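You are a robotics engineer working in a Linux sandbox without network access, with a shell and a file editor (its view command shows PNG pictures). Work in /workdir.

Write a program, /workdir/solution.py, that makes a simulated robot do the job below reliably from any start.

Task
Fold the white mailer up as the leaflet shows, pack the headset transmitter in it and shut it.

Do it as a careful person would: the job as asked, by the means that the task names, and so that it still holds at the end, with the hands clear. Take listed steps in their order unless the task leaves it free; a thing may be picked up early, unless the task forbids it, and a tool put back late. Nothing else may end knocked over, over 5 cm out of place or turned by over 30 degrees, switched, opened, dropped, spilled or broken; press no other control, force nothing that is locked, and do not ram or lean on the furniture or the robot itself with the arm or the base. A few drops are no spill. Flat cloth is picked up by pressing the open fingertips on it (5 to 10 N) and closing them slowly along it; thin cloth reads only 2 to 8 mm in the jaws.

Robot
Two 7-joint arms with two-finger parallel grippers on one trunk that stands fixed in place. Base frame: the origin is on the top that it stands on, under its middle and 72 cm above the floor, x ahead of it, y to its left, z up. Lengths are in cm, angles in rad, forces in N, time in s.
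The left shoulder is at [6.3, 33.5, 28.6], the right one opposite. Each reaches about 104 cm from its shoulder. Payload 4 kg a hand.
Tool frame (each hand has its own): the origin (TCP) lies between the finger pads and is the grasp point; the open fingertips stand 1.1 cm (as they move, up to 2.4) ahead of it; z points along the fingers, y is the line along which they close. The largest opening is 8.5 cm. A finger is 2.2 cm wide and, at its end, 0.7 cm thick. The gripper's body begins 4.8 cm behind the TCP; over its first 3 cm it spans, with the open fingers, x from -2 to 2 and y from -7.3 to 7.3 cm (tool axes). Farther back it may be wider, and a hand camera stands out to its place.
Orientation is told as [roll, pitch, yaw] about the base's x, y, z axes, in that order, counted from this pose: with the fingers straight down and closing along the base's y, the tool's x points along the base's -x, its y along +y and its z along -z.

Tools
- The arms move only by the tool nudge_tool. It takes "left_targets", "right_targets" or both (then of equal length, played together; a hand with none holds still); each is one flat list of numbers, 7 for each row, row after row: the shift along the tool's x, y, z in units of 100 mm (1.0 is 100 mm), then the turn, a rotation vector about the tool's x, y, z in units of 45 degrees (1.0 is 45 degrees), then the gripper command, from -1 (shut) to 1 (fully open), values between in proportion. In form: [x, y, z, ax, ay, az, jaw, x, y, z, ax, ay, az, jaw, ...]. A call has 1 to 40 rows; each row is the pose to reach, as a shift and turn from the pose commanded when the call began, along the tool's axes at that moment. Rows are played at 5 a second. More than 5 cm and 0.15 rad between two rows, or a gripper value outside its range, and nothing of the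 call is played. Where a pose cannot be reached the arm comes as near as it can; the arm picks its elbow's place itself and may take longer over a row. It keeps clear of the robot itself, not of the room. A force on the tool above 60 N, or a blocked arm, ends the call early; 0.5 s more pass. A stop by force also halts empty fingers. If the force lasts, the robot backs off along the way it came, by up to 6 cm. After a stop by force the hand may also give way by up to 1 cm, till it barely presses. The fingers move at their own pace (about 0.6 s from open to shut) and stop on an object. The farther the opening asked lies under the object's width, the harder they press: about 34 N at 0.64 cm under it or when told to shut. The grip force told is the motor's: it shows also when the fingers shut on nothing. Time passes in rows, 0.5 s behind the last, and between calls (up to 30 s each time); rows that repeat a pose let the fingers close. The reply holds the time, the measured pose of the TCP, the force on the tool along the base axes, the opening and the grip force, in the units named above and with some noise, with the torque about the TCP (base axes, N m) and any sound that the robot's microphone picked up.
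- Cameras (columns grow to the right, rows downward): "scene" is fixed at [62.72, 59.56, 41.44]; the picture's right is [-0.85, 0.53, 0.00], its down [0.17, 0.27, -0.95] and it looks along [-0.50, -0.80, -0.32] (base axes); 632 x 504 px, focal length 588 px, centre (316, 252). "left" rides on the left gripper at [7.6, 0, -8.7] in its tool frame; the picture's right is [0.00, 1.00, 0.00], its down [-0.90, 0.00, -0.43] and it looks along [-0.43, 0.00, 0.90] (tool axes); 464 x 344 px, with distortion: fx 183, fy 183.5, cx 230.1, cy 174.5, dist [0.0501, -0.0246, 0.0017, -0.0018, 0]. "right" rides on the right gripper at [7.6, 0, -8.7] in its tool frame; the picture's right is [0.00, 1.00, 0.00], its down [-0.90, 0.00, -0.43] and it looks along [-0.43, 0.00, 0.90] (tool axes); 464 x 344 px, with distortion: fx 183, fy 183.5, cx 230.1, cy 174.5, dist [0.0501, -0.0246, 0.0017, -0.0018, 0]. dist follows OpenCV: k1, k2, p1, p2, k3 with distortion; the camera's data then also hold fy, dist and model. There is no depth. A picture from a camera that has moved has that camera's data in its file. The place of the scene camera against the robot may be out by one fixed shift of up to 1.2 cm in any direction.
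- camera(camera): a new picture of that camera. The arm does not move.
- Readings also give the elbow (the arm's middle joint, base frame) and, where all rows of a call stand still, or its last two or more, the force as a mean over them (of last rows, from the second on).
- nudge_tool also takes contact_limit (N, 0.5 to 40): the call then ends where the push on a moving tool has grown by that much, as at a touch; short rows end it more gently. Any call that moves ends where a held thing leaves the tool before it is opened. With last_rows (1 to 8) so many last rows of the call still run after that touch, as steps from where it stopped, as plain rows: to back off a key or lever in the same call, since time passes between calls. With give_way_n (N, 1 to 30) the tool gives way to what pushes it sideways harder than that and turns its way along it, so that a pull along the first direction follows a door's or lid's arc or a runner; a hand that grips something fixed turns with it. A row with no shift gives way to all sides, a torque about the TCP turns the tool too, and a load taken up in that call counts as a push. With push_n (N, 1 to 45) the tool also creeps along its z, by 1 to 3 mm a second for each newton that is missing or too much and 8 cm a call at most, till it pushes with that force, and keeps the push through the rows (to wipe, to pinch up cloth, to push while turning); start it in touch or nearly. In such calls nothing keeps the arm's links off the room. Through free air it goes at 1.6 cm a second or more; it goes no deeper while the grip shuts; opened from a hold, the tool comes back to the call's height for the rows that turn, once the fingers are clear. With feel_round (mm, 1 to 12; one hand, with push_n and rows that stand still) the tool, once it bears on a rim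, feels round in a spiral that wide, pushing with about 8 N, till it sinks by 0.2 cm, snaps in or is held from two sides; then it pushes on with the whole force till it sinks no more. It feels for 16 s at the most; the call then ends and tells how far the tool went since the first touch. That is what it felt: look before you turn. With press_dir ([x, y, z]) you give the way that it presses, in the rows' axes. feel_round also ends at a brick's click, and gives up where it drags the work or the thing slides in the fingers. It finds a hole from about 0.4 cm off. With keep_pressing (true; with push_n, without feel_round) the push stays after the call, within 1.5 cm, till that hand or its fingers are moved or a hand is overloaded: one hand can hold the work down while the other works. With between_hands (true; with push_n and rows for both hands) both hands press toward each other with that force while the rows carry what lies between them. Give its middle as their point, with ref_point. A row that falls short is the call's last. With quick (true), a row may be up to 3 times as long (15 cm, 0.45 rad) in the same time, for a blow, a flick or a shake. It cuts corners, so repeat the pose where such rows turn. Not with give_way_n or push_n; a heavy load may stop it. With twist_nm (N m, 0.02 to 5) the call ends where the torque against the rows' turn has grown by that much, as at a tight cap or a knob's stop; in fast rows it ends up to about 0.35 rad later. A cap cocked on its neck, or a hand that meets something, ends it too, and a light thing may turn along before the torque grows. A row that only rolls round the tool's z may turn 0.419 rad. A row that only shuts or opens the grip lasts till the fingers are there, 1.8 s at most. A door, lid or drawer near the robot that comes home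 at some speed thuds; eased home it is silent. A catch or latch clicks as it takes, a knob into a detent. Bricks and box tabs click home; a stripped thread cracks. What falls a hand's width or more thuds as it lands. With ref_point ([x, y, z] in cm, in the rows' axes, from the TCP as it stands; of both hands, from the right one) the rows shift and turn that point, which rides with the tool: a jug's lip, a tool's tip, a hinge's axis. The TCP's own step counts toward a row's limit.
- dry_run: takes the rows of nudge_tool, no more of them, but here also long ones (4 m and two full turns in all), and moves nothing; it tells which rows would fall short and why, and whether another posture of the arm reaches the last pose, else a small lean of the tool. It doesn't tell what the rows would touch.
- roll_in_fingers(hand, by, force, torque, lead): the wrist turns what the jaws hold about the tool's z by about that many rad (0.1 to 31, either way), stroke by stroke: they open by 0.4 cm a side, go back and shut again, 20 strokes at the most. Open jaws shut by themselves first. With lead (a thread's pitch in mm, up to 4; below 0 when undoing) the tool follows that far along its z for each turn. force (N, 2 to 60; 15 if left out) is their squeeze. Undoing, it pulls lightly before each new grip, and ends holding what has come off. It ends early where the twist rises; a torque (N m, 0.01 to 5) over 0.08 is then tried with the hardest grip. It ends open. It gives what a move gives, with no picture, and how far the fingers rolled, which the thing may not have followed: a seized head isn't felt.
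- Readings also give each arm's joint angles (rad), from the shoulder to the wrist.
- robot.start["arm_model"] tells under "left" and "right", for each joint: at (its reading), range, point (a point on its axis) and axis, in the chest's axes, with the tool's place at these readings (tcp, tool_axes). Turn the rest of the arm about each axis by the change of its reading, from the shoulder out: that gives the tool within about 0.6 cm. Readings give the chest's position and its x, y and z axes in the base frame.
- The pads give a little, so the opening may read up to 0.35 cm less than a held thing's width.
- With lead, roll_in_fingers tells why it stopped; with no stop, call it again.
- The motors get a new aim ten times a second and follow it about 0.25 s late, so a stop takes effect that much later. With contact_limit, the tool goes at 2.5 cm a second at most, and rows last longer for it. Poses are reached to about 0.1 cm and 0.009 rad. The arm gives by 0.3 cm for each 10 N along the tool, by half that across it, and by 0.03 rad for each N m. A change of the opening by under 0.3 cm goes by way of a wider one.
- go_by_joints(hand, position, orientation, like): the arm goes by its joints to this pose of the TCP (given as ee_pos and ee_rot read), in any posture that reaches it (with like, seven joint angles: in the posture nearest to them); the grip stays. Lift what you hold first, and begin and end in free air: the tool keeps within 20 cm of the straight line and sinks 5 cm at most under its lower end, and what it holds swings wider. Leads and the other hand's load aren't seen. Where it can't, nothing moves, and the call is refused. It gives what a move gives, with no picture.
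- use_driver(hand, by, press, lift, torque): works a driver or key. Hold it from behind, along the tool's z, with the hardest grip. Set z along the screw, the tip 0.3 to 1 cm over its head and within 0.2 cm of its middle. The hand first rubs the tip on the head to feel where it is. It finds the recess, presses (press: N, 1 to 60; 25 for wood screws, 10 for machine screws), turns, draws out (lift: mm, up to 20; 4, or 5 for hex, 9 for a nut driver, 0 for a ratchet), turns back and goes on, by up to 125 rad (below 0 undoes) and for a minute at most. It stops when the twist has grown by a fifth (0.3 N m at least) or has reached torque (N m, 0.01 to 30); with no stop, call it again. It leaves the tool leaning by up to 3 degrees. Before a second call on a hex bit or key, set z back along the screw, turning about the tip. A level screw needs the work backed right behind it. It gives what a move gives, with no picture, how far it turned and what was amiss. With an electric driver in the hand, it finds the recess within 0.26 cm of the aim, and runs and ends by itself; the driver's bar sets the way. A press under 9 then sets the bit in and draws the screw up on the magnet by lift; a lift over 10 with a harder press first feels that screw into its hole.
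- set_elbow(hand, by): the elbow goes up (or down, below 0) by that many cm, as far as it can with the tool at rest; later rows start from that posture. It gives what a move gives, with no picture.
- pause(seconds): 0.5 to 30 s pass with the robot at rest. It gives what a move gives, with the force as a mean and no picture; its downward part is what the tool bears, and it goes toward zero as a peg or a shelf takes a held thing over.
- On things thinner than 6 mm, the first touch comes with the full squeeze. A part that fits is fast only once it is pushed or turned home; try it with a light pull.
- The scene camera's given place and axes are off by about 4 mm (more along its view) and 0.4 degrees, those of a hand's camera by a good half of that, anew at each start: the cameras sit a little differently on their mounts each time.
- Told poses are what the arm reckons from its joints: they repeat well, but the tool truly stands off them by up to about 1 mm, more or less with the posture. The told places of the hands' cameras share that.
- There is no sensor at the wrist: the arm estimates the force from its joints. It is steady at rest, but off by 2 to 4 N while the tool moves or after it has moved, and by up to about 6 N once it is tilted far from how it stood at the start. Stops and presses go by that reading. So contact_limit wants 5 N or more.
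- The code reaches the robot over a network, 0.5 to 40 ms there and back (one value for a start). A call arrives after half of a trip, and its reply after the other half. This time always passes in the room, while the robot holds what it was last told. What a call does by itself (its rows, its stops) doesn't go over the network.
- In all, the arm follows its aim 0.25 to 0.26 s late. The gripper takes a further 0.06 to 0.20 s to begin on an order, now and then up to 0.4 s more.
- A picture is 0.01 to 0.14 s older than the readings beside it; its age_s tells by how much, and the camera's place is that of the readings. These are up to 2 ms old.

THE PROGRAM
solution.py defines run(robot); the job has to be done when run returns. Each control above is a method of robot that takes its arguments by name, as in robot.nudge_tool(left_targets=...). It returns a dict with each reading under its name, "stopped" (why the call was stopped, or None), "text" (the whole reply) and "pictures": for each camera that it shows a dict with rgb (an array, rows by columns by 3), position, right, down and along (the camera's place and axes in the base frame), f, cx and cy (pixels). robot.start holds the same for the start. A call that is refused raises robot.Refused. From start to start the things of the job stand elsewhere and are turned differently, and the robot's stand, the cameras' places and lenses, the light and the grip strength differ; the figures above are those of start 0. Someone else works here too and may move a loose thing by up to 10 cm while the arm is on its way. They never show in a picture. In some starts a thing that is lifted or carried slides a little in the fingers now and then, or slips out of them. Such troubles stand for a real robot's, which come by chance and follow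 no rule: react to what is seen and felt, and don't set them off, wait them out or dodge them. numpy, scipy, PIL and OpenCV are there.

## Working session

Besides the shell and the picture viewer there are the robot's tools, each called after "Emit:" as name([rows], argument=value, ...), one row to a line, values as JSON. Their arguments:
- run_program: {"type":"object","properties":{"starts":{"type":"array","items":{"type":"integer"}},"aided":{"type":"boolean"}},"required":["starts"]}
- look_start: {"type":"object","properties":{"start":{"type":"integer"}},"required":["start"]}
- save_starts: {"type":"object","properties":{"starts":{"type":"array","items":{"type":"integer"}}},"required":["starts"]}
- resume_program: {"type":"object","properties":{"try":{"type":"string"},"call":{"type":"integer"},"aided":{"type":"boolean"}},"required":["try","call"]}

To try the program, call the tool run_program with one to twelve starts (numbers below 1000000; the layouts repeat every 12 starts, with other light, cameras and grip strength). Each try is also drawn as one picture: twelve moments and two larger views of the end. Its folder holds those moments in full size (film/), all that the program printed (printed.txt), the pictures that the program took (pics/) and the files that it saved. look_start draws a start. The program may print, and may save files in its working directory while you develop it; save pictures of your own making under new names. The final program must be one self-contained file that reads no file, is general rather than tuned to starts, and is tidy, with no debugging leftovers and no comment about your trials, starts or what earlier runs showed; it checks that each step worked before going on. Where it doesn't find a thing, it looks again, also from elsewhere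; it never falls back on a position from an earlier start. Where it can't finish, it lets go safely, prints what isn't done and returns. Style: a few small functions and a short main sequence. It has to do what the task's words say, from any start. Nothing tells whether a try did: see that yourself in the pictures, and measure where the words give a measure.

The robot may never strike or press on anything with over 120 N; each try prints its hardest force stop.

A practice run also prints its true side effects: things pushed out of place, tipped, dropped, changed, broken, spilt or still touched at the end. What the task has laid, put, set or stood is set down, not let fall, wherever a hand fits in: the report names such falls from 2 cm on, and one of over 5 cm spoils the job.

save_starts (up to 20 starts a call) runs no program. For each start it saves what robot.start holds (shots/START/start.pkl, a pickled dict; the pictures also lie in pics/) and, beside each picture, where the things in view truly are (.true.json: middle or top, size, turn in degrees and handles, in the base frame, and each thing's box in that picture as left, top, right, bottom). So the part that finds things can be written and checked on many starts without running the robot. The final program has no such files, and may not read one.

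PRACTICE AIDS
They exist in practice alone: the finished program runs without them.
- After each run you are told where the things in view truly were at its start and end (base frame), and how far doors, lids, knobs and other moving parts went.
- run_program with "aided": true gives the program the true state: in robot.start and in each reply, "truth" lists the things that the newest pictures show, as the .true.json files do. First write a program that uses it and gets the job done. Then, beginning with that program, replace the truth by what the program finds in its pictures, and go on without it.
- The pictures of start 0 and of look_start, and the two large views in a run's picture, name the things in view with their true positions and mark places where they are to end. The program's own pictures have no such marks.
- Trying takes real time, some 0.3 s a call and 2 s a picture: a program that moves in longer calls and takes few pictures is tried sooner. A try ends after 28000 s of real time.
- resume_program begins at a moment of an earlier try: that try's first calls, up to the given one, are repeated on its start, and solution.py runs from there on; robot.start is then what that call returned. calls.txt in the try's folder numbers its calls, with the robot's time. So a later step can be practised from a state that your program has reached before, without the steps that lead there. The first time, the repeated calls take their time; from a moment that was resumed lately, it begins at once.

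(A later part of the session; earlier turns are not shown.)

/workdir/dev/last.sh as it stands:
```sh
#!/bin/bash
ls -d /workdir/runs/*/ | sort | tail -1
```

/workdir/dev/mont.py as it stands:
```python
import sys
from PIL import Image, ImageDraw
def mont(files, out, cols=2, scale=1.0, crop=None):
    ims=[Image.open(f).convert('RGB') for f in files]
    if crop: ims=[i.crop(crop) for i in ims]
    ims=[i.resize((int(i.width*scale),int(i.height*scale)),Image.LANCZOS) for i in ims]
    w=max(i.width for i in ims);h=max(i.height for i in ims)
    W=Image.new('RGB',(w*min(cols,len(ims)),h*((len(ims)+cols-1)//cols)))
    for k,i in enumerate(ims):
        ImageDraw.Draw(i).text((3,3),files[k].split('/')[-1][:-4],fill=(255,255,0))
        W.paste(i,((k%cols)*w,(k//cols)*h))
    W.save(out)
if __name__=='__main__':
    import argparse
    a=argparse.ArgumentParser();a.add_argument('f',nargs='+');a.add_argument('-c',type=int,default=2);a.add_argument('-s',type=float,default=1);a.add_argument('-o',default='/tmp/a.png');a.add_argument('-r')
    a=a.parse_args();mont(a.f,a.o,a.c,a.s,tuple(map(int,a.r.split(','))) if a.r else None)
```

Emit:
resume_program(try="022_start0", call=214, aided=true)

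```text
start 0: the program ran to its end; ended at 503 s after 180 calls; force stops 2, the hardest at 70 N; side effects: none; picture: runs/023_start0/film.png
truly, at the start (base frame, cm): white mailer middle [21.2, -1.5, 0.2], turned 98.0 degrees; headset transmitter middle [23.2, -35.9, 1.2], turned 133.0 degrees; white mailer inside top [20.9, -1.5, 0.3], turned 98.0 degrees; white mailer left front ear middle [30.3, -10.6, 0.2], turned to -0.0 degrees (shut 90.0, open 0.0); white mailer front wall middle [28.9, -0.4, 0.2], turned to 0.0 degrees (shut 90.0, open 0.0); white mailer left inner wall middle [23.6, -17.9, 0.2], turned to 0.0 degrees (shut 90.0, open 0.0); white mailer right front ear middle [27.4, 9.8, 0.2], turned to -0.0 degrees (shut 90.0, open 0.0); white mailer left wall top middle [23.2, -15.1, 0.2], turned to 0.0 degrees (shut 90.0, open 0.0)
truly, at the end (base frame, cm): white mailer middle [29.2, 4.2, 0.2], turned 95.0 degrees; headset transmitter middle [23.2, -35.9, 1.2], turned 133.0 degrees; white mailer inside top [28.8, 4.2, 0.3], turned 95.0 degrees; white mailer tuck flap middle [28.5, 4.2, 15.6], turned to 65.2 degrees (shut 90.0, open 0.0); white mailer lid middle [25.2, 3.9, 10.2], turned to 11.3 degrees (shut 90.0, open 0.0); white mailer left lid wing middle [27.6, -3.2, 9.9], turned to 88.3 degrees (shut 90.0, open 0.0); white mailer right lid wing middle [26.4, 11.1, 9.9], turned to 95.4 degrees (shut 90.0, open 0.0); white mailer left inner wall middle [29.9, -4.3, 5.3], turned to 77.7 degrees (shut 90.0, open 0.0); white mailer front wall middle [34.4, 4.7, 2.7], turned to 91.3 degrees (shut 90.0, open 0.0); white mailer right wall top middle [28.5, 12.2, 5.3], turned to 89.6 degrees (shut 90.0, open 0.0); white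 mailer back wall middle [24.0, 3.8, 2.7], turned to 91.3 degrees (shut 90.0, open 0.0); white mailer left wall top middle [30.1, -6.8, 4.8], turned to 41.6 degrees (shut 90.0, open 0.0); white mailer left front ear middle [32.8, -3.3, 2.5], turned to 93.5 degrees (shut 90.0, open 0.0); white mailer left back ear middle [26.9, -3.8, 2.5], turned to 95.1 degrees (shut 90.0, open 0.0); white mailer left outer wall middle [30.0, -5.5, 2.3], turned to 56.5 degrees (shut 90.0, open 0.0); white mailer right inner wall middle [28.6, 11.9, 2.8], turned to 89.6 degrees (shut 90.0, open 0.0)
truly, parts that move: white mailer left front ear turns from 90 (shut) to 0 (open) degrees: -0 at the start, -0 to 95.5 on the way, 93.5 at the end; white mailer front wall turns from 90 (shut) to 0 (open) degrees: 0 at the start, 0 to 91.3 on the way, 91.3 at the end; white mailer left inner wall turns from 90 (shut) to 0 (open) degrees: 0 at the start, 0 to 111 on the way, 77.7 at the end; white mailer right front ear turns from 90 (shut) to 0 (open) degrees: -0 at the start, -26.1 to 165.5 on the way, 89.4 at the end; white mailer left wall top turns from 90 (shut) to 0 (open) degrees: 0 at the start, 0 to 99.2 on the way, 41.6 at the end; white mailer back wall turns from 90 (shut) to 0 (open) degrees: 90.5 at the start, 88.2 to 91.3 on the way, 91.3 at the end; white mailer right outer wall turns from 90 (shut) to 0 (open) degrees: 0.1 at the start, 0.1 to 90.7 on the way, 89.4 at the end; white mailer left outer wall turns from 90 (shut) to 0 (open) degrees: 80.8 at the start, 51.2 to 90.6 on the way, 56.5 at the end
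```

```bash
cd /workdir; cat $(dev/last.sh)log.txt | cut -c1-190; tail -5 $(dev/last.sh)printed.txt
```

```text
29.23970975253799 10.623870390740894 3.3252227718378915
[218] over l lag[-0.01 -0.03  0.01] F[ 0. -1.  1.] | FW=90 LBE=90 LFE=90 LIW=110 LOW=90 LWT=70 M=[29.2,10.7,0.2]/93.0/0 RBE=90 RFE=90 RIW=101 RLW=-1 ROW=90 RWT=78 T=[23.2,-35.9,1.2]/133.0
   ! heard: click, click
[219] seat 5.4 l lag[-0.04  0.    0.06] F[-0. -1.  1.] | RBE=89 RFE=89 RIW=98 RWT=81
[220] seat 5.1 l lag[-0.04 -0.01  0.33] F[-2. -0.  8.] | RBE=90 RFE=90
[221] seat 4.8 l lag[-0.05 -0.07  0.56] F[-4. -1. 14.] | RIW=94 RWT=86
[222] seat 4.5 l lag[-0.03 -0.09  0.76] F[-5. -1. 21.] | RIW=86 RWT=94
[224] seated l lag[-0.02 -0.04  0.09] F[ 0. -1. -1.] | M=[29.2,10.6,0.2]/93.0/0 RBE=89 RFE=89 ROW=89 RWT=93
[227] wall gap 0.96 l lag[-0.05  0.03 -0.01] F[-0.  2. -0.] q[ 0.27  0.52 -0.28  2.29  0.21  0.45 -0.76] gap 0.96 | M=[29.3,10.6,0.2]/93.0/0 RBE=90 RFE=90 RIW=87 ROW=90
[230] over r lag[-0.02  0.    0.01] F[-1. -1.  1.] | LIW=109 M=[29.3,10.5,0.2]/93.0/0 RIW=88
[231] seat 5.4 r lag[0.04 0.09 0.11] F[1. 0. 4.] | LIW=108
[232] seat 5.1 r lag[0.04 0.13 0.37] F[-0.  0.  9.] | 
[233] seat 4.8 r lag[0.02 0.15 0.58] F[-2. -1. 13.] | 
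[234] seat 4.5 r lag[0.02 0.17 0.85] F[-3. -2. 18.] | 
[236] seated r lag[0.   0.04 0.01] F[-0. -1. -0.] | 
[239] wall gap 0.92 r lag[ 0.01 -0.07 -0.03] F[ 2. -3.  0.] q[ 0.83  0.7  -0.1   1.8  -0.02  0.72 -0.85] gap 0.92 | LIW=111 LWT=69 M=[29.3,10.6,0.2]/93.0/0
[247] moved  | LBE=89 LFE=89 LIW=65 LOW=52 LWT=55 M=[26.7,5.6,0.2]/89.0/0 RFE=89 ROW=89 RWT=92
=== mark moved call 247 t 318.3
[252] lid gap 0.28 r lag[0.08 0.   0.22] F[-1. -2.  2.] q[ 0.64  0.25 -0.45  2.21 -0.15  0.4   0.64] gap 0.28 | BW=90 M=[26.6,5.8,0.2]/90.0/0 RBE=89
[254] at wing l lag[-0.04 -0.04  0.03] F[-0.  1.  2.] q[-0.19  0.45 -0.52  2.33 -0.38  0.83 -0.11] gap 0.0 | 
[255] wing 20 l lag[-0.14  0.02  0.08] F[-5.  1.  1.] | M=[26.9,5.6,0.2]/88.0/0 RLW=31
[256] wing 60 l lag[-0.07 -0.01 -0.01] F[-3.  2.  0.] | M=[26.9,5.6,0.2]/89.0/0 RLW=73 TF=1
[257] wing 100 l lag[ 0.02  0.05 -0.03] F[-0.  2. -0.] | M=[26.8,5.6,0.2]/89.0/1 RLW=111
[258] wing 135 l lag[ 0.02 -0.01 -0.02] F[ 0.  2. -1.] | M=[26.8,5.7,0.3]/89.0/1 RLW=146 lid=1
[259] wing 150 l lag[ 0.05 -0.01 -0.03] F[ 2.  2. -0.] | M=[26.8,5.7,0.3]/90.0/1 RLW=157
[260] wing 160 l lag[-0.02 -0.01 -0.03] F[ 1.  2. -0.] | RLW=165
[266] released l lag[-0.05 -0.    0.05] F[-0.  0. -0.] | M=[26.7,5.8,0.3]/90.0/1 RLW=96
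[270] free r lag[0.02 0.05 0.03] F[-0.  0.  1.] | M=[26.6,5.8,0.2]/90.0/0 TF=0 lid=0
[275] lid gap 0.28 l lag[ 0.02 -0.08  0.29] F[-1.  2.  9.] q[-0.    0.11 -0.83  2.41 -0.38  0.42  1.09] gap 0.28 | M=[26.5,5.7,0.2]/90.0/0
[277] at wing r lag[-0.02  0.05 -0.01] F[-0. -2. -1.] q[ 0.3   0.46 -0.29  2.23 -0.63  0.82 -0.15] gap 0.0 | 
[278] wing 20 r lag[ 0.03 -0.07  0.04] F[-3. -2. -1.] | LLW=26 M=[26.5,5.8,0.2]/90.0/0 lid=1
[279] wing 60 r lag[-0.03  0.01  0.04] F[-3. -4. -1.] | LLW=54 lid=0
[280] wing 100 r lag[0.03 0.   0.04] F[-0. -1. -1.] | LLW=85
[281] wing 135 r lag[ 0.03 -0.06  0.06] F[ 1. -4. -1.] | LLW=119
[282] wing 150 r lag[ 0.08 -0.06  0.05] F[ 0. -3. -2.] | LLW=138
[283] wing 160 r lag[ 0.03 -0.03  0.05] F[ 0. -3. -2.] | LLW=151 lid=1
[289] released r lag[ 0.04 -0.02  0.01] F[-2. -0. -2.] | LLW=87 M=[26.5,5.7,0.2]/90.0/0 lid=0
[293] free l lag[-0.06 -0.01 -0.03] F[-0.  0.  0.] | 
=== mark wings call 293 t 375.5
[296] wall gap 0.96 l lag[-0.08 -0.01 -0.01] F[-0.  0. -0.] q[ 0.27  0.64 -0.41  2.1   0.14  0.66 -0.75] gap 0.96 | M=[26.5,4.9,0.2]/90.0/0 RIW=89 ROW=90
[301] rim l lag[-0.06 -0.   -0.04] F[-1.  0. -0.] q[-0.42  0.82 -0.71  2.21 -0.18  0.56 -0.14] gap 0.0 | LOW=51 M=[26.4,4.5,0.2]/89.0/0 ROW=89 RWT=90
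[304] tuck gap 0.28 r lag[ 0.03  0.01 -0.03] F[-2. -2. -1.] q[ 0.68  0.29 -0.53  2.    0.12  0.74  0.31] gap 0.28 | M=[26.5,4.5,0.2]/90.0/0 ROW=90 lid=1
[305] bend r lag[0.06 0.08 0.2 ] F[ 0. -1.  4.] | LWT=54 M=[23.8,4.6,0.2]/89.0/0 TF=10 lid=5
[306] bend r lag[0.12 0.08 0.87] F[-0. -5. 23.] | M=[23.6,4.6,0.3]/90.0/1 TF=33 lid=4
[307] bend r lag[-0.56  0.09  1.45] F[-8. -2. 34.] | M=[23.6,4.7,0.3]/90.0/1 TF=66 lid=-10
[308] bend r lag[-0.23 -0.01  0.31] F[-4. -2.  8.] | M=[26.6,4.5,0.4]/90.0/3 TF=108 lid=-43
[314] creased r lag[ 0.01 -0.05  0.05] F[-2. -1. -1.] q[ 0.27  0.59 -0.69  1.71 -0.25  1.2   0.72] gap 3.48 | M=[26.9,4.5,0.2]/90.0/0 RIW=90 ROW=89 TF=61 lid=-22
=== mark tuck call 314 t 402.2
grasp 23.2 -35.9 313.0 0 25
   ! stop stopped (right hand): the arm was blocked (forearm on something outside); the commanded pose is now the measured one
   ! stop stopped in row 2 (right hand): the arm was blocked (forearm on something outside); the commanded pose is now the measured one
   ! stop stopped in row 2 (right hand): the arm was blocked; the commanded pose is now the measured one
[322] gripped 3.48 r lag[0. 0. 0.] F[-1. -1. -2.] q[-0.54  0.45 -0.2   2.26 -0.12  0.82 -0.24] gap 3.48 | BW=88 M=[26.9,4.5,0.2]/89.0/0
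[325] over r lag[-0.03  0.02 -0.03] F[-2. -0. -0.] q[ 0.2   0.43 -0.27  2.11 -0.25  0.93 -0.64] gap 3.48 | 
[328] down r lag[-0.03  0.01 -0.03] F[ 0. -1. -0.] | 
[332] left it r lag[ 0.01 -0.02  0.02] F[-2. -0. -1.] | 
grasp 23.2 -35.9 313.0 0 25
   ! stop stopped (right hand): the arm was blocked (forearm on something outside); the commanded pose is now the measured one
   ! stop stopped in row 2 (right hand): the arm was blocked; the commanded pose is now the measured one
   ! stop stopped in row 3 (right hand): the arm was blocked (upper arm on something outside); the commanded pose is now the measured one
[338] gripped 3.48 r lag[0. 0. 0.] F[-1.  0. -1.] q[-0.52  0.46 -0.16  2.29 -0.14  0.78 -0.26] gap 3.48 | 
[341] over r lag[ 0.03  0.06 -0.06] F[-2. -2. -0.] q[ 0.19  0.44 -0.29  2.11 -0.24  0.93 -0.65] gap 3.48 | 
[344] down r lag[-0.05 -0.02  0.01] F[-0. -0.  0.] | 
[348] left it r lag[ 0.03 -0.06  0.04] F[-2. -0. -0.] | 
grasp 23.2 -35.9 313.0 0 25
   ! stop stopped (right hand): the arm was blocked (forearm on something outside); the commanded pose is now the measured one
   ! stop stopped in row 2 (right hand): the arm was blocked; the commanded pose is now the measured one
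   ! stop stopped in row 2 (right hand): the arm was blocked; the commanded pose is now the measured one
[354] gripped 3.52 r lag[0. 0. 0.] F[-1. -0. -2.] q[-0.58  0.44 -0.24  2.27 -0.1   0.83 -0.34] gap 3.52 | 
[357] over r lag[-0.03  0.03  0.01] F[-1. -2.  0.] q[ 0.2   0.44 -0.27  2.11 -0.25  0.93 -0.63] gap 3.52 | 
[360] down r lag[ 0.01  0.04 -0.  ] F[ 0.  0. -0.] | 
[364] left it r lag[0.03 0.03 0.05] F[-0. -1.  0.] | 
=== mark packed call 364 t 454.2
[366] behind r lag[ 0.02  0.01 -0.05] F[-2. -1. -0.] q[ 0.34  0.33 -0.84  2.07 -0.2   0.74  0.53] gap 5.36 | 
[367] shut (-15, 62) r lag[ 0.01  0.01 -0.03] F[-2. -2. -1.] | M=[27.6,4.5,0.2]/90.0/0 TF=65 lid=-13
[369] shut (0, 62) r lag[ 0.02 -0.01  0.02] F[-2. -1.  0.] | M=[29.5,4.5,0.2]/93.0/0 TF=72 lid=-10
[370] shut (15, 62) r lag[ 0.1  -0.01  0.03] F[-1. -1.  1.] | BW=90 M=[30.3,4.5,0.2]/95.0/0 TF=90 lid=-4
[371] shut (30, 64) r lag[ 0.12 -0.01  0.11] F[-1.  1.  4.] | LIW=66 LWT=55 M=[30.1,4.2,0.2]/94.0/0 TF=106 lid=14
[373] shut (40, 70) r lag[ 0.02 -0.02  0.11] F[-0.  0.  3.] | LIW=68 LWT=54 M=[30.0,4.2,0.2]/94.0/0 TF=120 lid=19
[374] shut (48, 86) r lag[-0.    0.02  0.03] F[-2. -2.  0.] | BW=91 LIW=66 M=[30.0,4.2,0.3]/93.0/4 TF=70 lid=8
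[375] shut (52, 100) r lag[0.17 0.03 0.29] F[ 0. -2.  7.] | LWT=55 M=[30.2,4.2,0.2]/93.0/0 TF=75 lid=13
[377] shut (56, 109) r lag[0.3  0.05 0.94] F[ 3. -4. 21.] | LIW=68 LWT=54 M=[30.1,4.2,0.6]/93.0/5 TF=74 lid=20
[378] shut (62, 109) r lag[0.49 0.1  1.56] F[ 4. -6. 34.] | LBE=90 LFE=90 LIW=81 LLW=88 LWT=42 TF=72 lid=24
[380] shut (68, 106) r lag[0.58 0.14 1.97] F[ 5. -7. 43.] | LBE=91 LFE=91 LIW=85 LLW=89 LWT=38 M=[30.1,4.2,0.5]/93.0/3 TF=74 lid=26
[381] press (-0.6, 7.1) r lag[ 0.07 -0.05  1.23] F[-3. -9. 28.] | LBE=92 LFE=92 LIW=108 LLW=91 LOW=58 M=[29.0,4.2,0.2]/92.0/0 RLW=95 TF=113 lid=32
[382] press (-0.4, 6.2) r lag[ 0.06 -0.06  1.93] F[ -5. -10.  44.] | LBE=94 LFE=94 LIW=110 LLW=93 LOW=59 M=[29.0,4.2,0.1]/92.0/0 TF=114
   ! stop stopped in row 3 (right hand): the force on the tool passed its limit at 64 N (the readings are from after the stop); the commanded pose is now the me
[383] press (-0.3, 5.4) r lag[0. 0. 0.] F[-3. -1.  9.] | FW=91 LIW=98 LLW=94 LWT=24 M=[29.0,4.3,0.2]/93.0/0 TF=96 lid=30
   ! stop stopped in row 7 (right hand): the force on the tool passed its limit at 70 N (the readings are from after the stop); the commanded pose is now the me
[384] press (-0.3, 4.8) r lag[0. 0. 0.] F[ 1. -2.  9.] | LBE=95 LFE=96 LIW=92 LLW=95 LWT=30 M=[29.5,4.3,0.2]/94.0/0 TF=103
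[389] off r lag[-0.27 -0.06 -0.35] F[-1. -1. -3.] | LFE=94 LIW=78 LLW=88 LWT=42 M=[29.2,4.2,0.2]/95.0/0 TF=65 lid=11
[393] end l lag[-0.13 -0.   -0.04] F[-1.  0. -1.] | LOW=56
=== mark shut call 394 t 502.6
```

```bash
cd /workdir
cat dev/cam.py | head -50; cat dev/kin.py | head -60; python3 dev/mont.py shots/{0,1,2,3,4,5,6,7,8,9,10,11}/pics/000_scene.png -c 4 -s .7
```

```text
import numpy as np, cv2, json
def load(path):
    c=json.load(open(path[:-4]+'.json')); c['rgb']=cv2.imread(path)[:,:,::-1].copy(); return c
def project(c,P):
    d=np.asarray(P,float)-np.array(c['position'])
    z=d@np.array(c['along']); x=d@np.array(c['right'])/z; y=d@np.array(c['down'])/z
    if c.get('dist') is not None:
        k1,k2,p1,p2,k3=c['dist']; r=x*x+y*y; r=np.minimum(r,4); g=1+k1*r+k2*r*r+k3*r**3
        x,y=x*g+2*p1*x*y+p2*(r+2*x*x), y*g+p1*(r+2*y*y)+2*p2*x*y
    return np.stack([c['cx']+c['f']*x, c['cy']+c.get('fy',c['f'])*y],-1)
def ortho(c,o,eu,ev,ur,vr,res):
    u=np.arange(ur[0],ur[1],res); v=np.arange(vr[0],vr[1],res)
    P=np.array(o)+u[None,:,None]*np.array(eu)+v[:,None,None]*np.array(ev)
    m=project(c,P).astype(np.float32)
    return cv2.remap(c['rgb'],m[...,0],m[...,1],cv2.INTER_CUBIC)
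import numpy as np, pickle
from scipy.spatial.transform import Rotation as Rot
ST=pickle.load(open('/workdir/shots/0/start.pkl','rb'))
def rotm(a,t):
    K=np.array([[0,-a[2],a[1]],[a[2],0,-a[0]],[-a[1],a[0],0]]); return np.eye(3)+np.sin(t)*K+(1-np.cos(t))*K@K
class Arm:
    def __init__(s,h,st=ST):
        m=st['arm_model'][h]; c=np.array(st['chest position'])
        s.q0=np.array(m['at']); s.rng=np.array(m['range']); s.pt=np.array(m['point'])+c
        s.ax=np.array(m['axis']); s.ax/=np.linalg.norm(s.ax,axis=1)[:,None]
        s.tcp=np.array(m['tcp'])+c; s.R=Rot.from_matrix(np.array(m['tool_axes']).T).as_matrix()
    def fk(s,q):
        R=np.eye(3); t=np.zeros(3); P=[];A=[]
        for i in range(7):
            p=R@s.pt[i]+t; a=R@s.ax[i]; P.append(p);A.append(a)
            Q=rotm(a,q[i]-s.q0[i]); R=Q@R; t=Q@(t-p)+p
        return R@s.tcp+t,R@s.R,np.array(P),np.array(A)
    def ik(s,p,R,q,it=100,margin=0.03):
        q=np.array(q,float); lo=s.rng[:,0]+margin; hi=s.rng[:,1]-margin
        for _ in range(it):
            pp,RR,P,A=s.fk(q)
            e=np.r_[(p-pp)/30,Rot.from_matrix(R@RR.T).as_rotvec()]
            if np.linalg.norm(e)<1e-3: return q,True
            J=np.r_[np.cross(A,pp-P).T/30,A.T]
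            free=np.ones(7,bool)
            for _ in range(3):
                Jf=J*free; d=Jf.T@np.linalg.solve(Jf@Jf.T+1e-3*np.eye(6),e)
                bad=((q<=lo)&(d<0))|((q>=hi)&(d>0))
                if not bad.any(): break
                free&=~bad
            d*=min(1,0.3/max(1e-9,np.abs(d).max()))
            q=np.clip(q+d,lo,hi)
        return q,False
if __name__=='__main__':
    import sys; sys.path.insert(0,'/workdir/dev')
    from base import *
    A=Arm('right')
    print(A.fk([0.87,0.12,0.19,2.21,-0.44,1.21,-0.62])[:2])
    A.rng[6]=[-99,99]
    q0=[1.49,0.39,0.43,1.81,0.06,1.36,-2.65]
    for tip in ([22,-5,2],[30,-5,2],[12,-5,2],[24,-20,2],[24,10,2]):
        print('tip',tip)
        for az in range(0,360,45):
            # az: direction in which the wrist leans
            q,ok=A.ik(np.array(tip)+[0,0,2.4],R0,q0); mx=0
            for t in range(5,95,5):
                R=rz(az)@ry(t)@rz(-az)@R0
                q2,ok=A.ik(tipat(tip,R),R,q)
                if not ok: break
                q=q2;mx=t
            print('  lean az',az,'max',mx,q)
```

View /tmp/a.png

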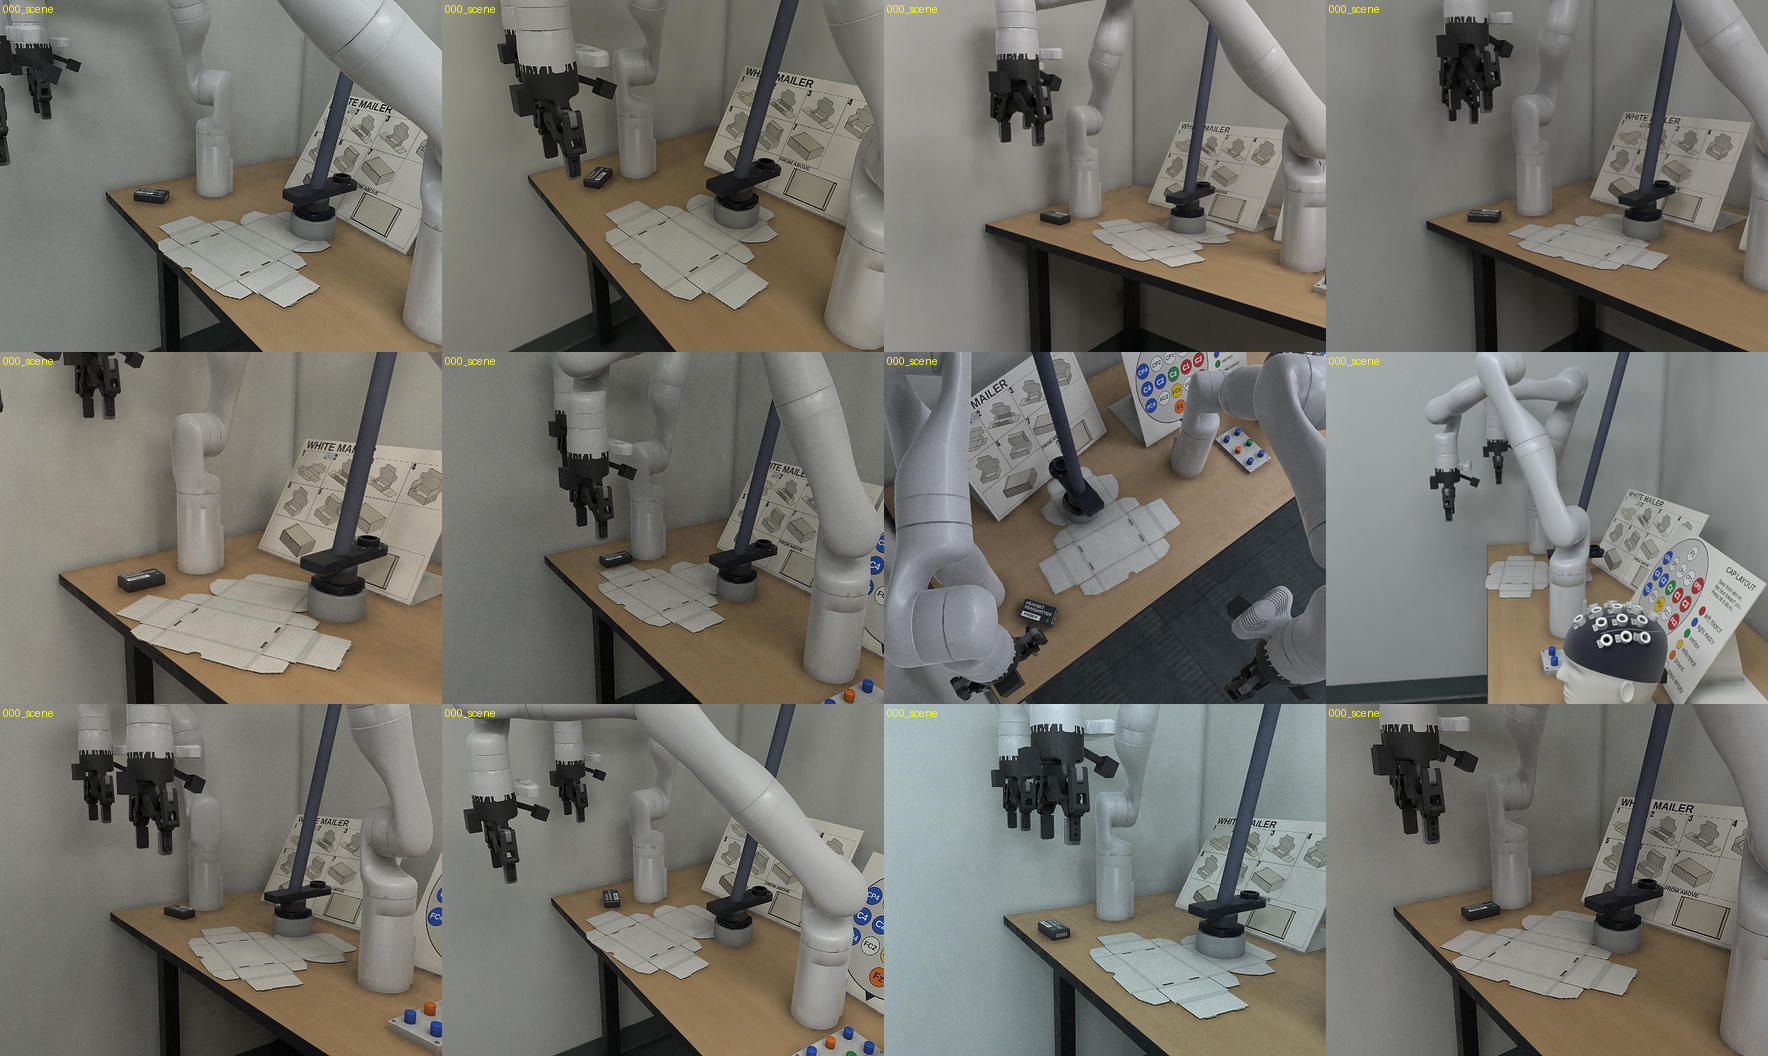

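```bash
cd /workdir; ls dev; cat dev/lib.py; cat dev/dbg.py
```

```text
base.py
cam.py
dbg.py
e1.py
e2.py
e3.py
e4.py
e5.py
e6.py
e7.py
e8.py
e9.py
kin.py
last.sh
lib.py
mk.sh
mont.py
p1.py
p2.py
p3.py
post.py
x1.py
x2.py
x3.py
import re
import numpy as np, cv2
from scipy.spatial.transform import Rotation as Rot

DOWN = np.diag([-1., 1., -1.])
HANDS = ('left', 'right')


class Trouble(Exception):
    pass


def turn(axis, degrees):
    return Rot.from_euler(axis, degrees, degrees=True).as_matrix()


def polar(degrees):
    return np.array([np.cos(np.radians(degrees)), np.sin(np.radians(degrees))])


def reach_of_tips(gap):
    """How far the fingertips stand ahead of the TCP at this opening."""
    return np.sqrt(5.75 ** 2 - (gap / 2 - 0.57) ** 2) - 3.32


class Frame:
    """The mailer's frame: u toward its front wall, v along it, z up from the table."""

    def __init__(self, x, y, yaw):
        self.x, self.y, self.yaw = x, y, yaw
        self.R = turn('z', yaw)

    def __call__(self, *p):
        return np.array([self.x, self.y, 0.]) + self.R @ np.array(p, float)

    def tool(self, camera, forward=0., left=0.):
        """Hand with its camera toward that bearing and its wrist leaning toward +u and +v."""
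        return self.R @ turn('y', forward) @ turn('x', -left) @ turn('z', camera + 180) @ DOWN


def tip_pose(p, R, gap=0., x=0., y=0.):
    """Pose that puts the point (x, y) of the fingertips' plane at p."""
    return np.asarray(p, float) - R @ np.array([x, y, reach_of_tips(gap)]), R, gap


def resting(p, R, gap=0.):
    """Pose that puts the lowest edge or corner of the fingertips at p."""
    x, y = -np.sign(R[2, :2].round(3))
    return tip_pose(p, R, gap, 1.1 * x, (.7 + gap / 2) * y)


class Arms:
    def __init__(self, robot):
        self.robot, self.now = robot, dict(robot.start)
        self.aim = {h: (*self.pose(h), min(self.gap(h), 8.5)) for h in HANDS}

    def call(self, name, **args):
        reply = getattr(self.robot, name)(**args)
        self.now.update(reply)
        return reply

    def pose(self, h):
        return np.array(self.now[h + '_ee_pos'], float), Rot.from_euler('xyz', self.now[h + '_ee_rot']).as_matrix() @ DOWN

    def gap(self, h):
        return self.now[h + '_finger_gap']

    def force(self, h):
        return np.array(self.now[h + '_contact_force'])

    def lag(self, h):
        return self.pose(h)[0] - self.aim[h][0]

    def _path(self, h, poses, step, rate):
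        (p, R, g), out = self.aim[h], []
        for q, Q, gap in poses:
            spin = Rot.from_matrix(R.T @ Q).as_rotvec()
            n = max(1, int(np.ceil(max(np.linalg.norm(q - p) / step, np.linalg.norm(spin) / rate) - 1e-6)))
            out += [(p + (q - p) * k / n, R @ Rot.from_rotvec(spin * k / n).as_matrix(), gap) for k in range(1, n + 1)]
            p, R, g = q, Q, gap
        return out

    def _rows(self, h, path):
        p, R, _ = self.aim[h]
        return [float(v) for q, Q, gap in path
                for v in (*R.T @ (q - p) / 10, *Rot.from_matrix(R.T @ Q).as_rotvec() * 4 / np.pi, gap / 4.25 - 1)]

    def go(self, step=3., rate=.14, still=0, carrying=False, **ways):
        """Move the named hands through their poses; False if the move was cut short."""
        extra = {k: ways.pop(k) for k in list(ways) if k not in HANDS}
        paths = {h: self._path(h, poses, step, rate) for h, poses in ways.items()}
        n = max(map(len, paths.values())) + still
        paths = {h: path + path[-1:] * (n - len(path)) for h, path in paths.items()}
        done = 0
        while done < n:
            part = {h: path[done:done + 40] for h, path in paths.items()}
            reply = self.call('nudge_tool', **{h + '_targets': self._rows(h, p) for h, p in part.items()}, **extra)
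            why = str(reply['stopped'] or '')
            for h, p in part.items():
                self.aim[h] = (*self.pose(h), p[-1][2]) if why else p[-1]
            if 'left the tool' in why and not carrying:
                done += int(re.search(r'row (\d+)', why).group(1)) - 1
            elif why or 'out of reach' in reply['text']:
                return False
            else:
                done += 40
        return True

    def move(self, h, *poses, **how):
        return self.go(**{h: poses}, **how)

    def shift(self, h, by, gap=None, **how):
        p, R, g = self.aim[h]
        return self.move(h, (p + np.array(by, float), R, g if gap is None else gap), **how)

    def swing(self, h, pose, like):
        """Go to a pose through free air, ending in the posture nearest to like."""
        p, R, gap = pose
        self.call('go_by_joints', hand=h, position=p.tolist(), like=list(like),
                  orientation=Rot.from_matrix(R @ DOWN).as_euler('xyz').tolist())
        self.aim[h] = (p, R, self.aim[h][2])
        if abs(gap - self.aim[h][2]) > .1:
            self.move(h, pose, still=2)

    def picture(self, camera):
        return self.call('camera', camera=camera)['pictures'][camera]


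# ---------------- development only ----------------
import pickle, os, json
np.set_printoptions(precision=2, suppress=True, linewidth=200)
_PREV = {}; _N = [0]
def log(*a):
    with open('log.txt', 'a') as f: print(*a, file=f)
_call0 = Arms.call
def _call(self, name, **args):
    _N[0] += 1
    try: r = _call0(self, name, **args)
    except self.robot.Refused as e:
        log('   ! refused', name, str(e)[:250]); raise
    if r.get('stopped'): log('   ! stop', str(r['stopped'])[:150])
    for l in r['text'].split('\n'):
        if 'out of reach' in l or 'sound' in l or 'hear' in l or 'click' in l: log('   !', l[:220])
    return r
Arms.call = _call
def things(a): return {t['name'].replace('white mailer', '').strip(): t for t in a.now.get('truth') or []}
def tru(a, tag='', cam=None, hand=None, q=False):
    if cam: a.picture(cam)
    out = []
    for n, t in things(a).items():
        if 'now' in t: out.append('%s=%.0f' % (''.join(w[0] for w in n.split()).upper() if ' ' in n else n, t['now']))
        elif n == '': out.append('M=%s/%s/%s' % (str(t['centre']).replace(' ', ''), t['yaw'], t['tilt']))
        elif 'trans' in n: out.append('T=%s/%s' % (str(t['centre']).replace(' ', ''), t['yaw']))
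    new = []
    for o in sorted(out):
        o = o.replace('=-0', '=0'); k = o.split('=')[0]
        if _PREV.get(k, k + '=0') != o: new.append(o)
        _PREV[k] = o
    s = ''
    if hand:
        s = '%s lag%s F%s' % (hand[0], a.lag(hand), a.force(hand).round(0))
        if q: s += ' q%s gap %s' % (np.array(a.now[hand + '_joint angles']), a.gap(hand))
    log('[%d]' % _N[0], tag, s, '|', ' '.join(new))
PIV = {'': (0, 0), 'front wall': (5.25, 0), 'back wall': (-5.25, 0), 'left outer wall': (0, -8.3), 'right outer wall': (0, 8.3)}
def true_frame(a):
    T = things(a); A = []; B = []
    for n, p in PIV.items():
        if n in T: A.append(p); B.append(T[n].get('pivot', T[n]['centre'])[:2])
    yaws = []
    for n, t in T.items():
        if n in ('front wall', 'back wall', 'lid'):
            ax = np.array(t['axis']) * (1 if n != 'front wall' else -1); yaws.append(np.degrees(np.arctan2(-ax[0], ax[1])))
        if n in ('left outer wall', 'right outer wall'):
            ax = np.array(t['axis']) * (1 if n[0] == 'r' else -1); yaws.append(np.degrees(np.arctan2(ax[1], ax[0])))
    if '' in T: yaws.append((T['']['yaw'] + 90) % 360 - 180)
    yaw = float(np.mean(yaws)); c = np.mean(np.array(B) - np.array(A) @ turn('z', yaw)[:2, :2].T, 0)
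    return Frame(c[0], c[1], yaw)
def mark(a, name, **state):
    pickle.dump((_N[0], a.aim, {k: v for k, v in a.now.items() if k != 'pictures'}, state), open('mark_%s.pkl' % name, 'wb'))
    log('=== mark', name, 'call', _N[0], 't', a.now['time'])
def restore(a, path):
    _N[0], a.aim, now, state = pickle.load(open(path, 'rb'))
    a.now = {**now, **a.robot.start}
    return state
def arms_from(robot, path):
    a = Arms.__new__(Arms); a.robot = robot
    return a, restore(a, path)
def ang(a, n): return things(a).get(n, {}).get('now', np.nan)
def chain(a, names, lens):
    t = 0; p = np.array([0, .15])
    for n, l in zip(names, lens):
        t += ang(a, n); p = p + l * polar(t)
    return p
def tipof(a, h, F, x=0., y=0.):
    p, R = a.pose(h); g = a.aim[h][2]
    return F.R.T @ (p + R @ np.array([x, y, reach_of_tips(g)]) - F(0, 0, 0))
def see(a, cams=('scene',)):
    for c in cams: a.picture(c)
```

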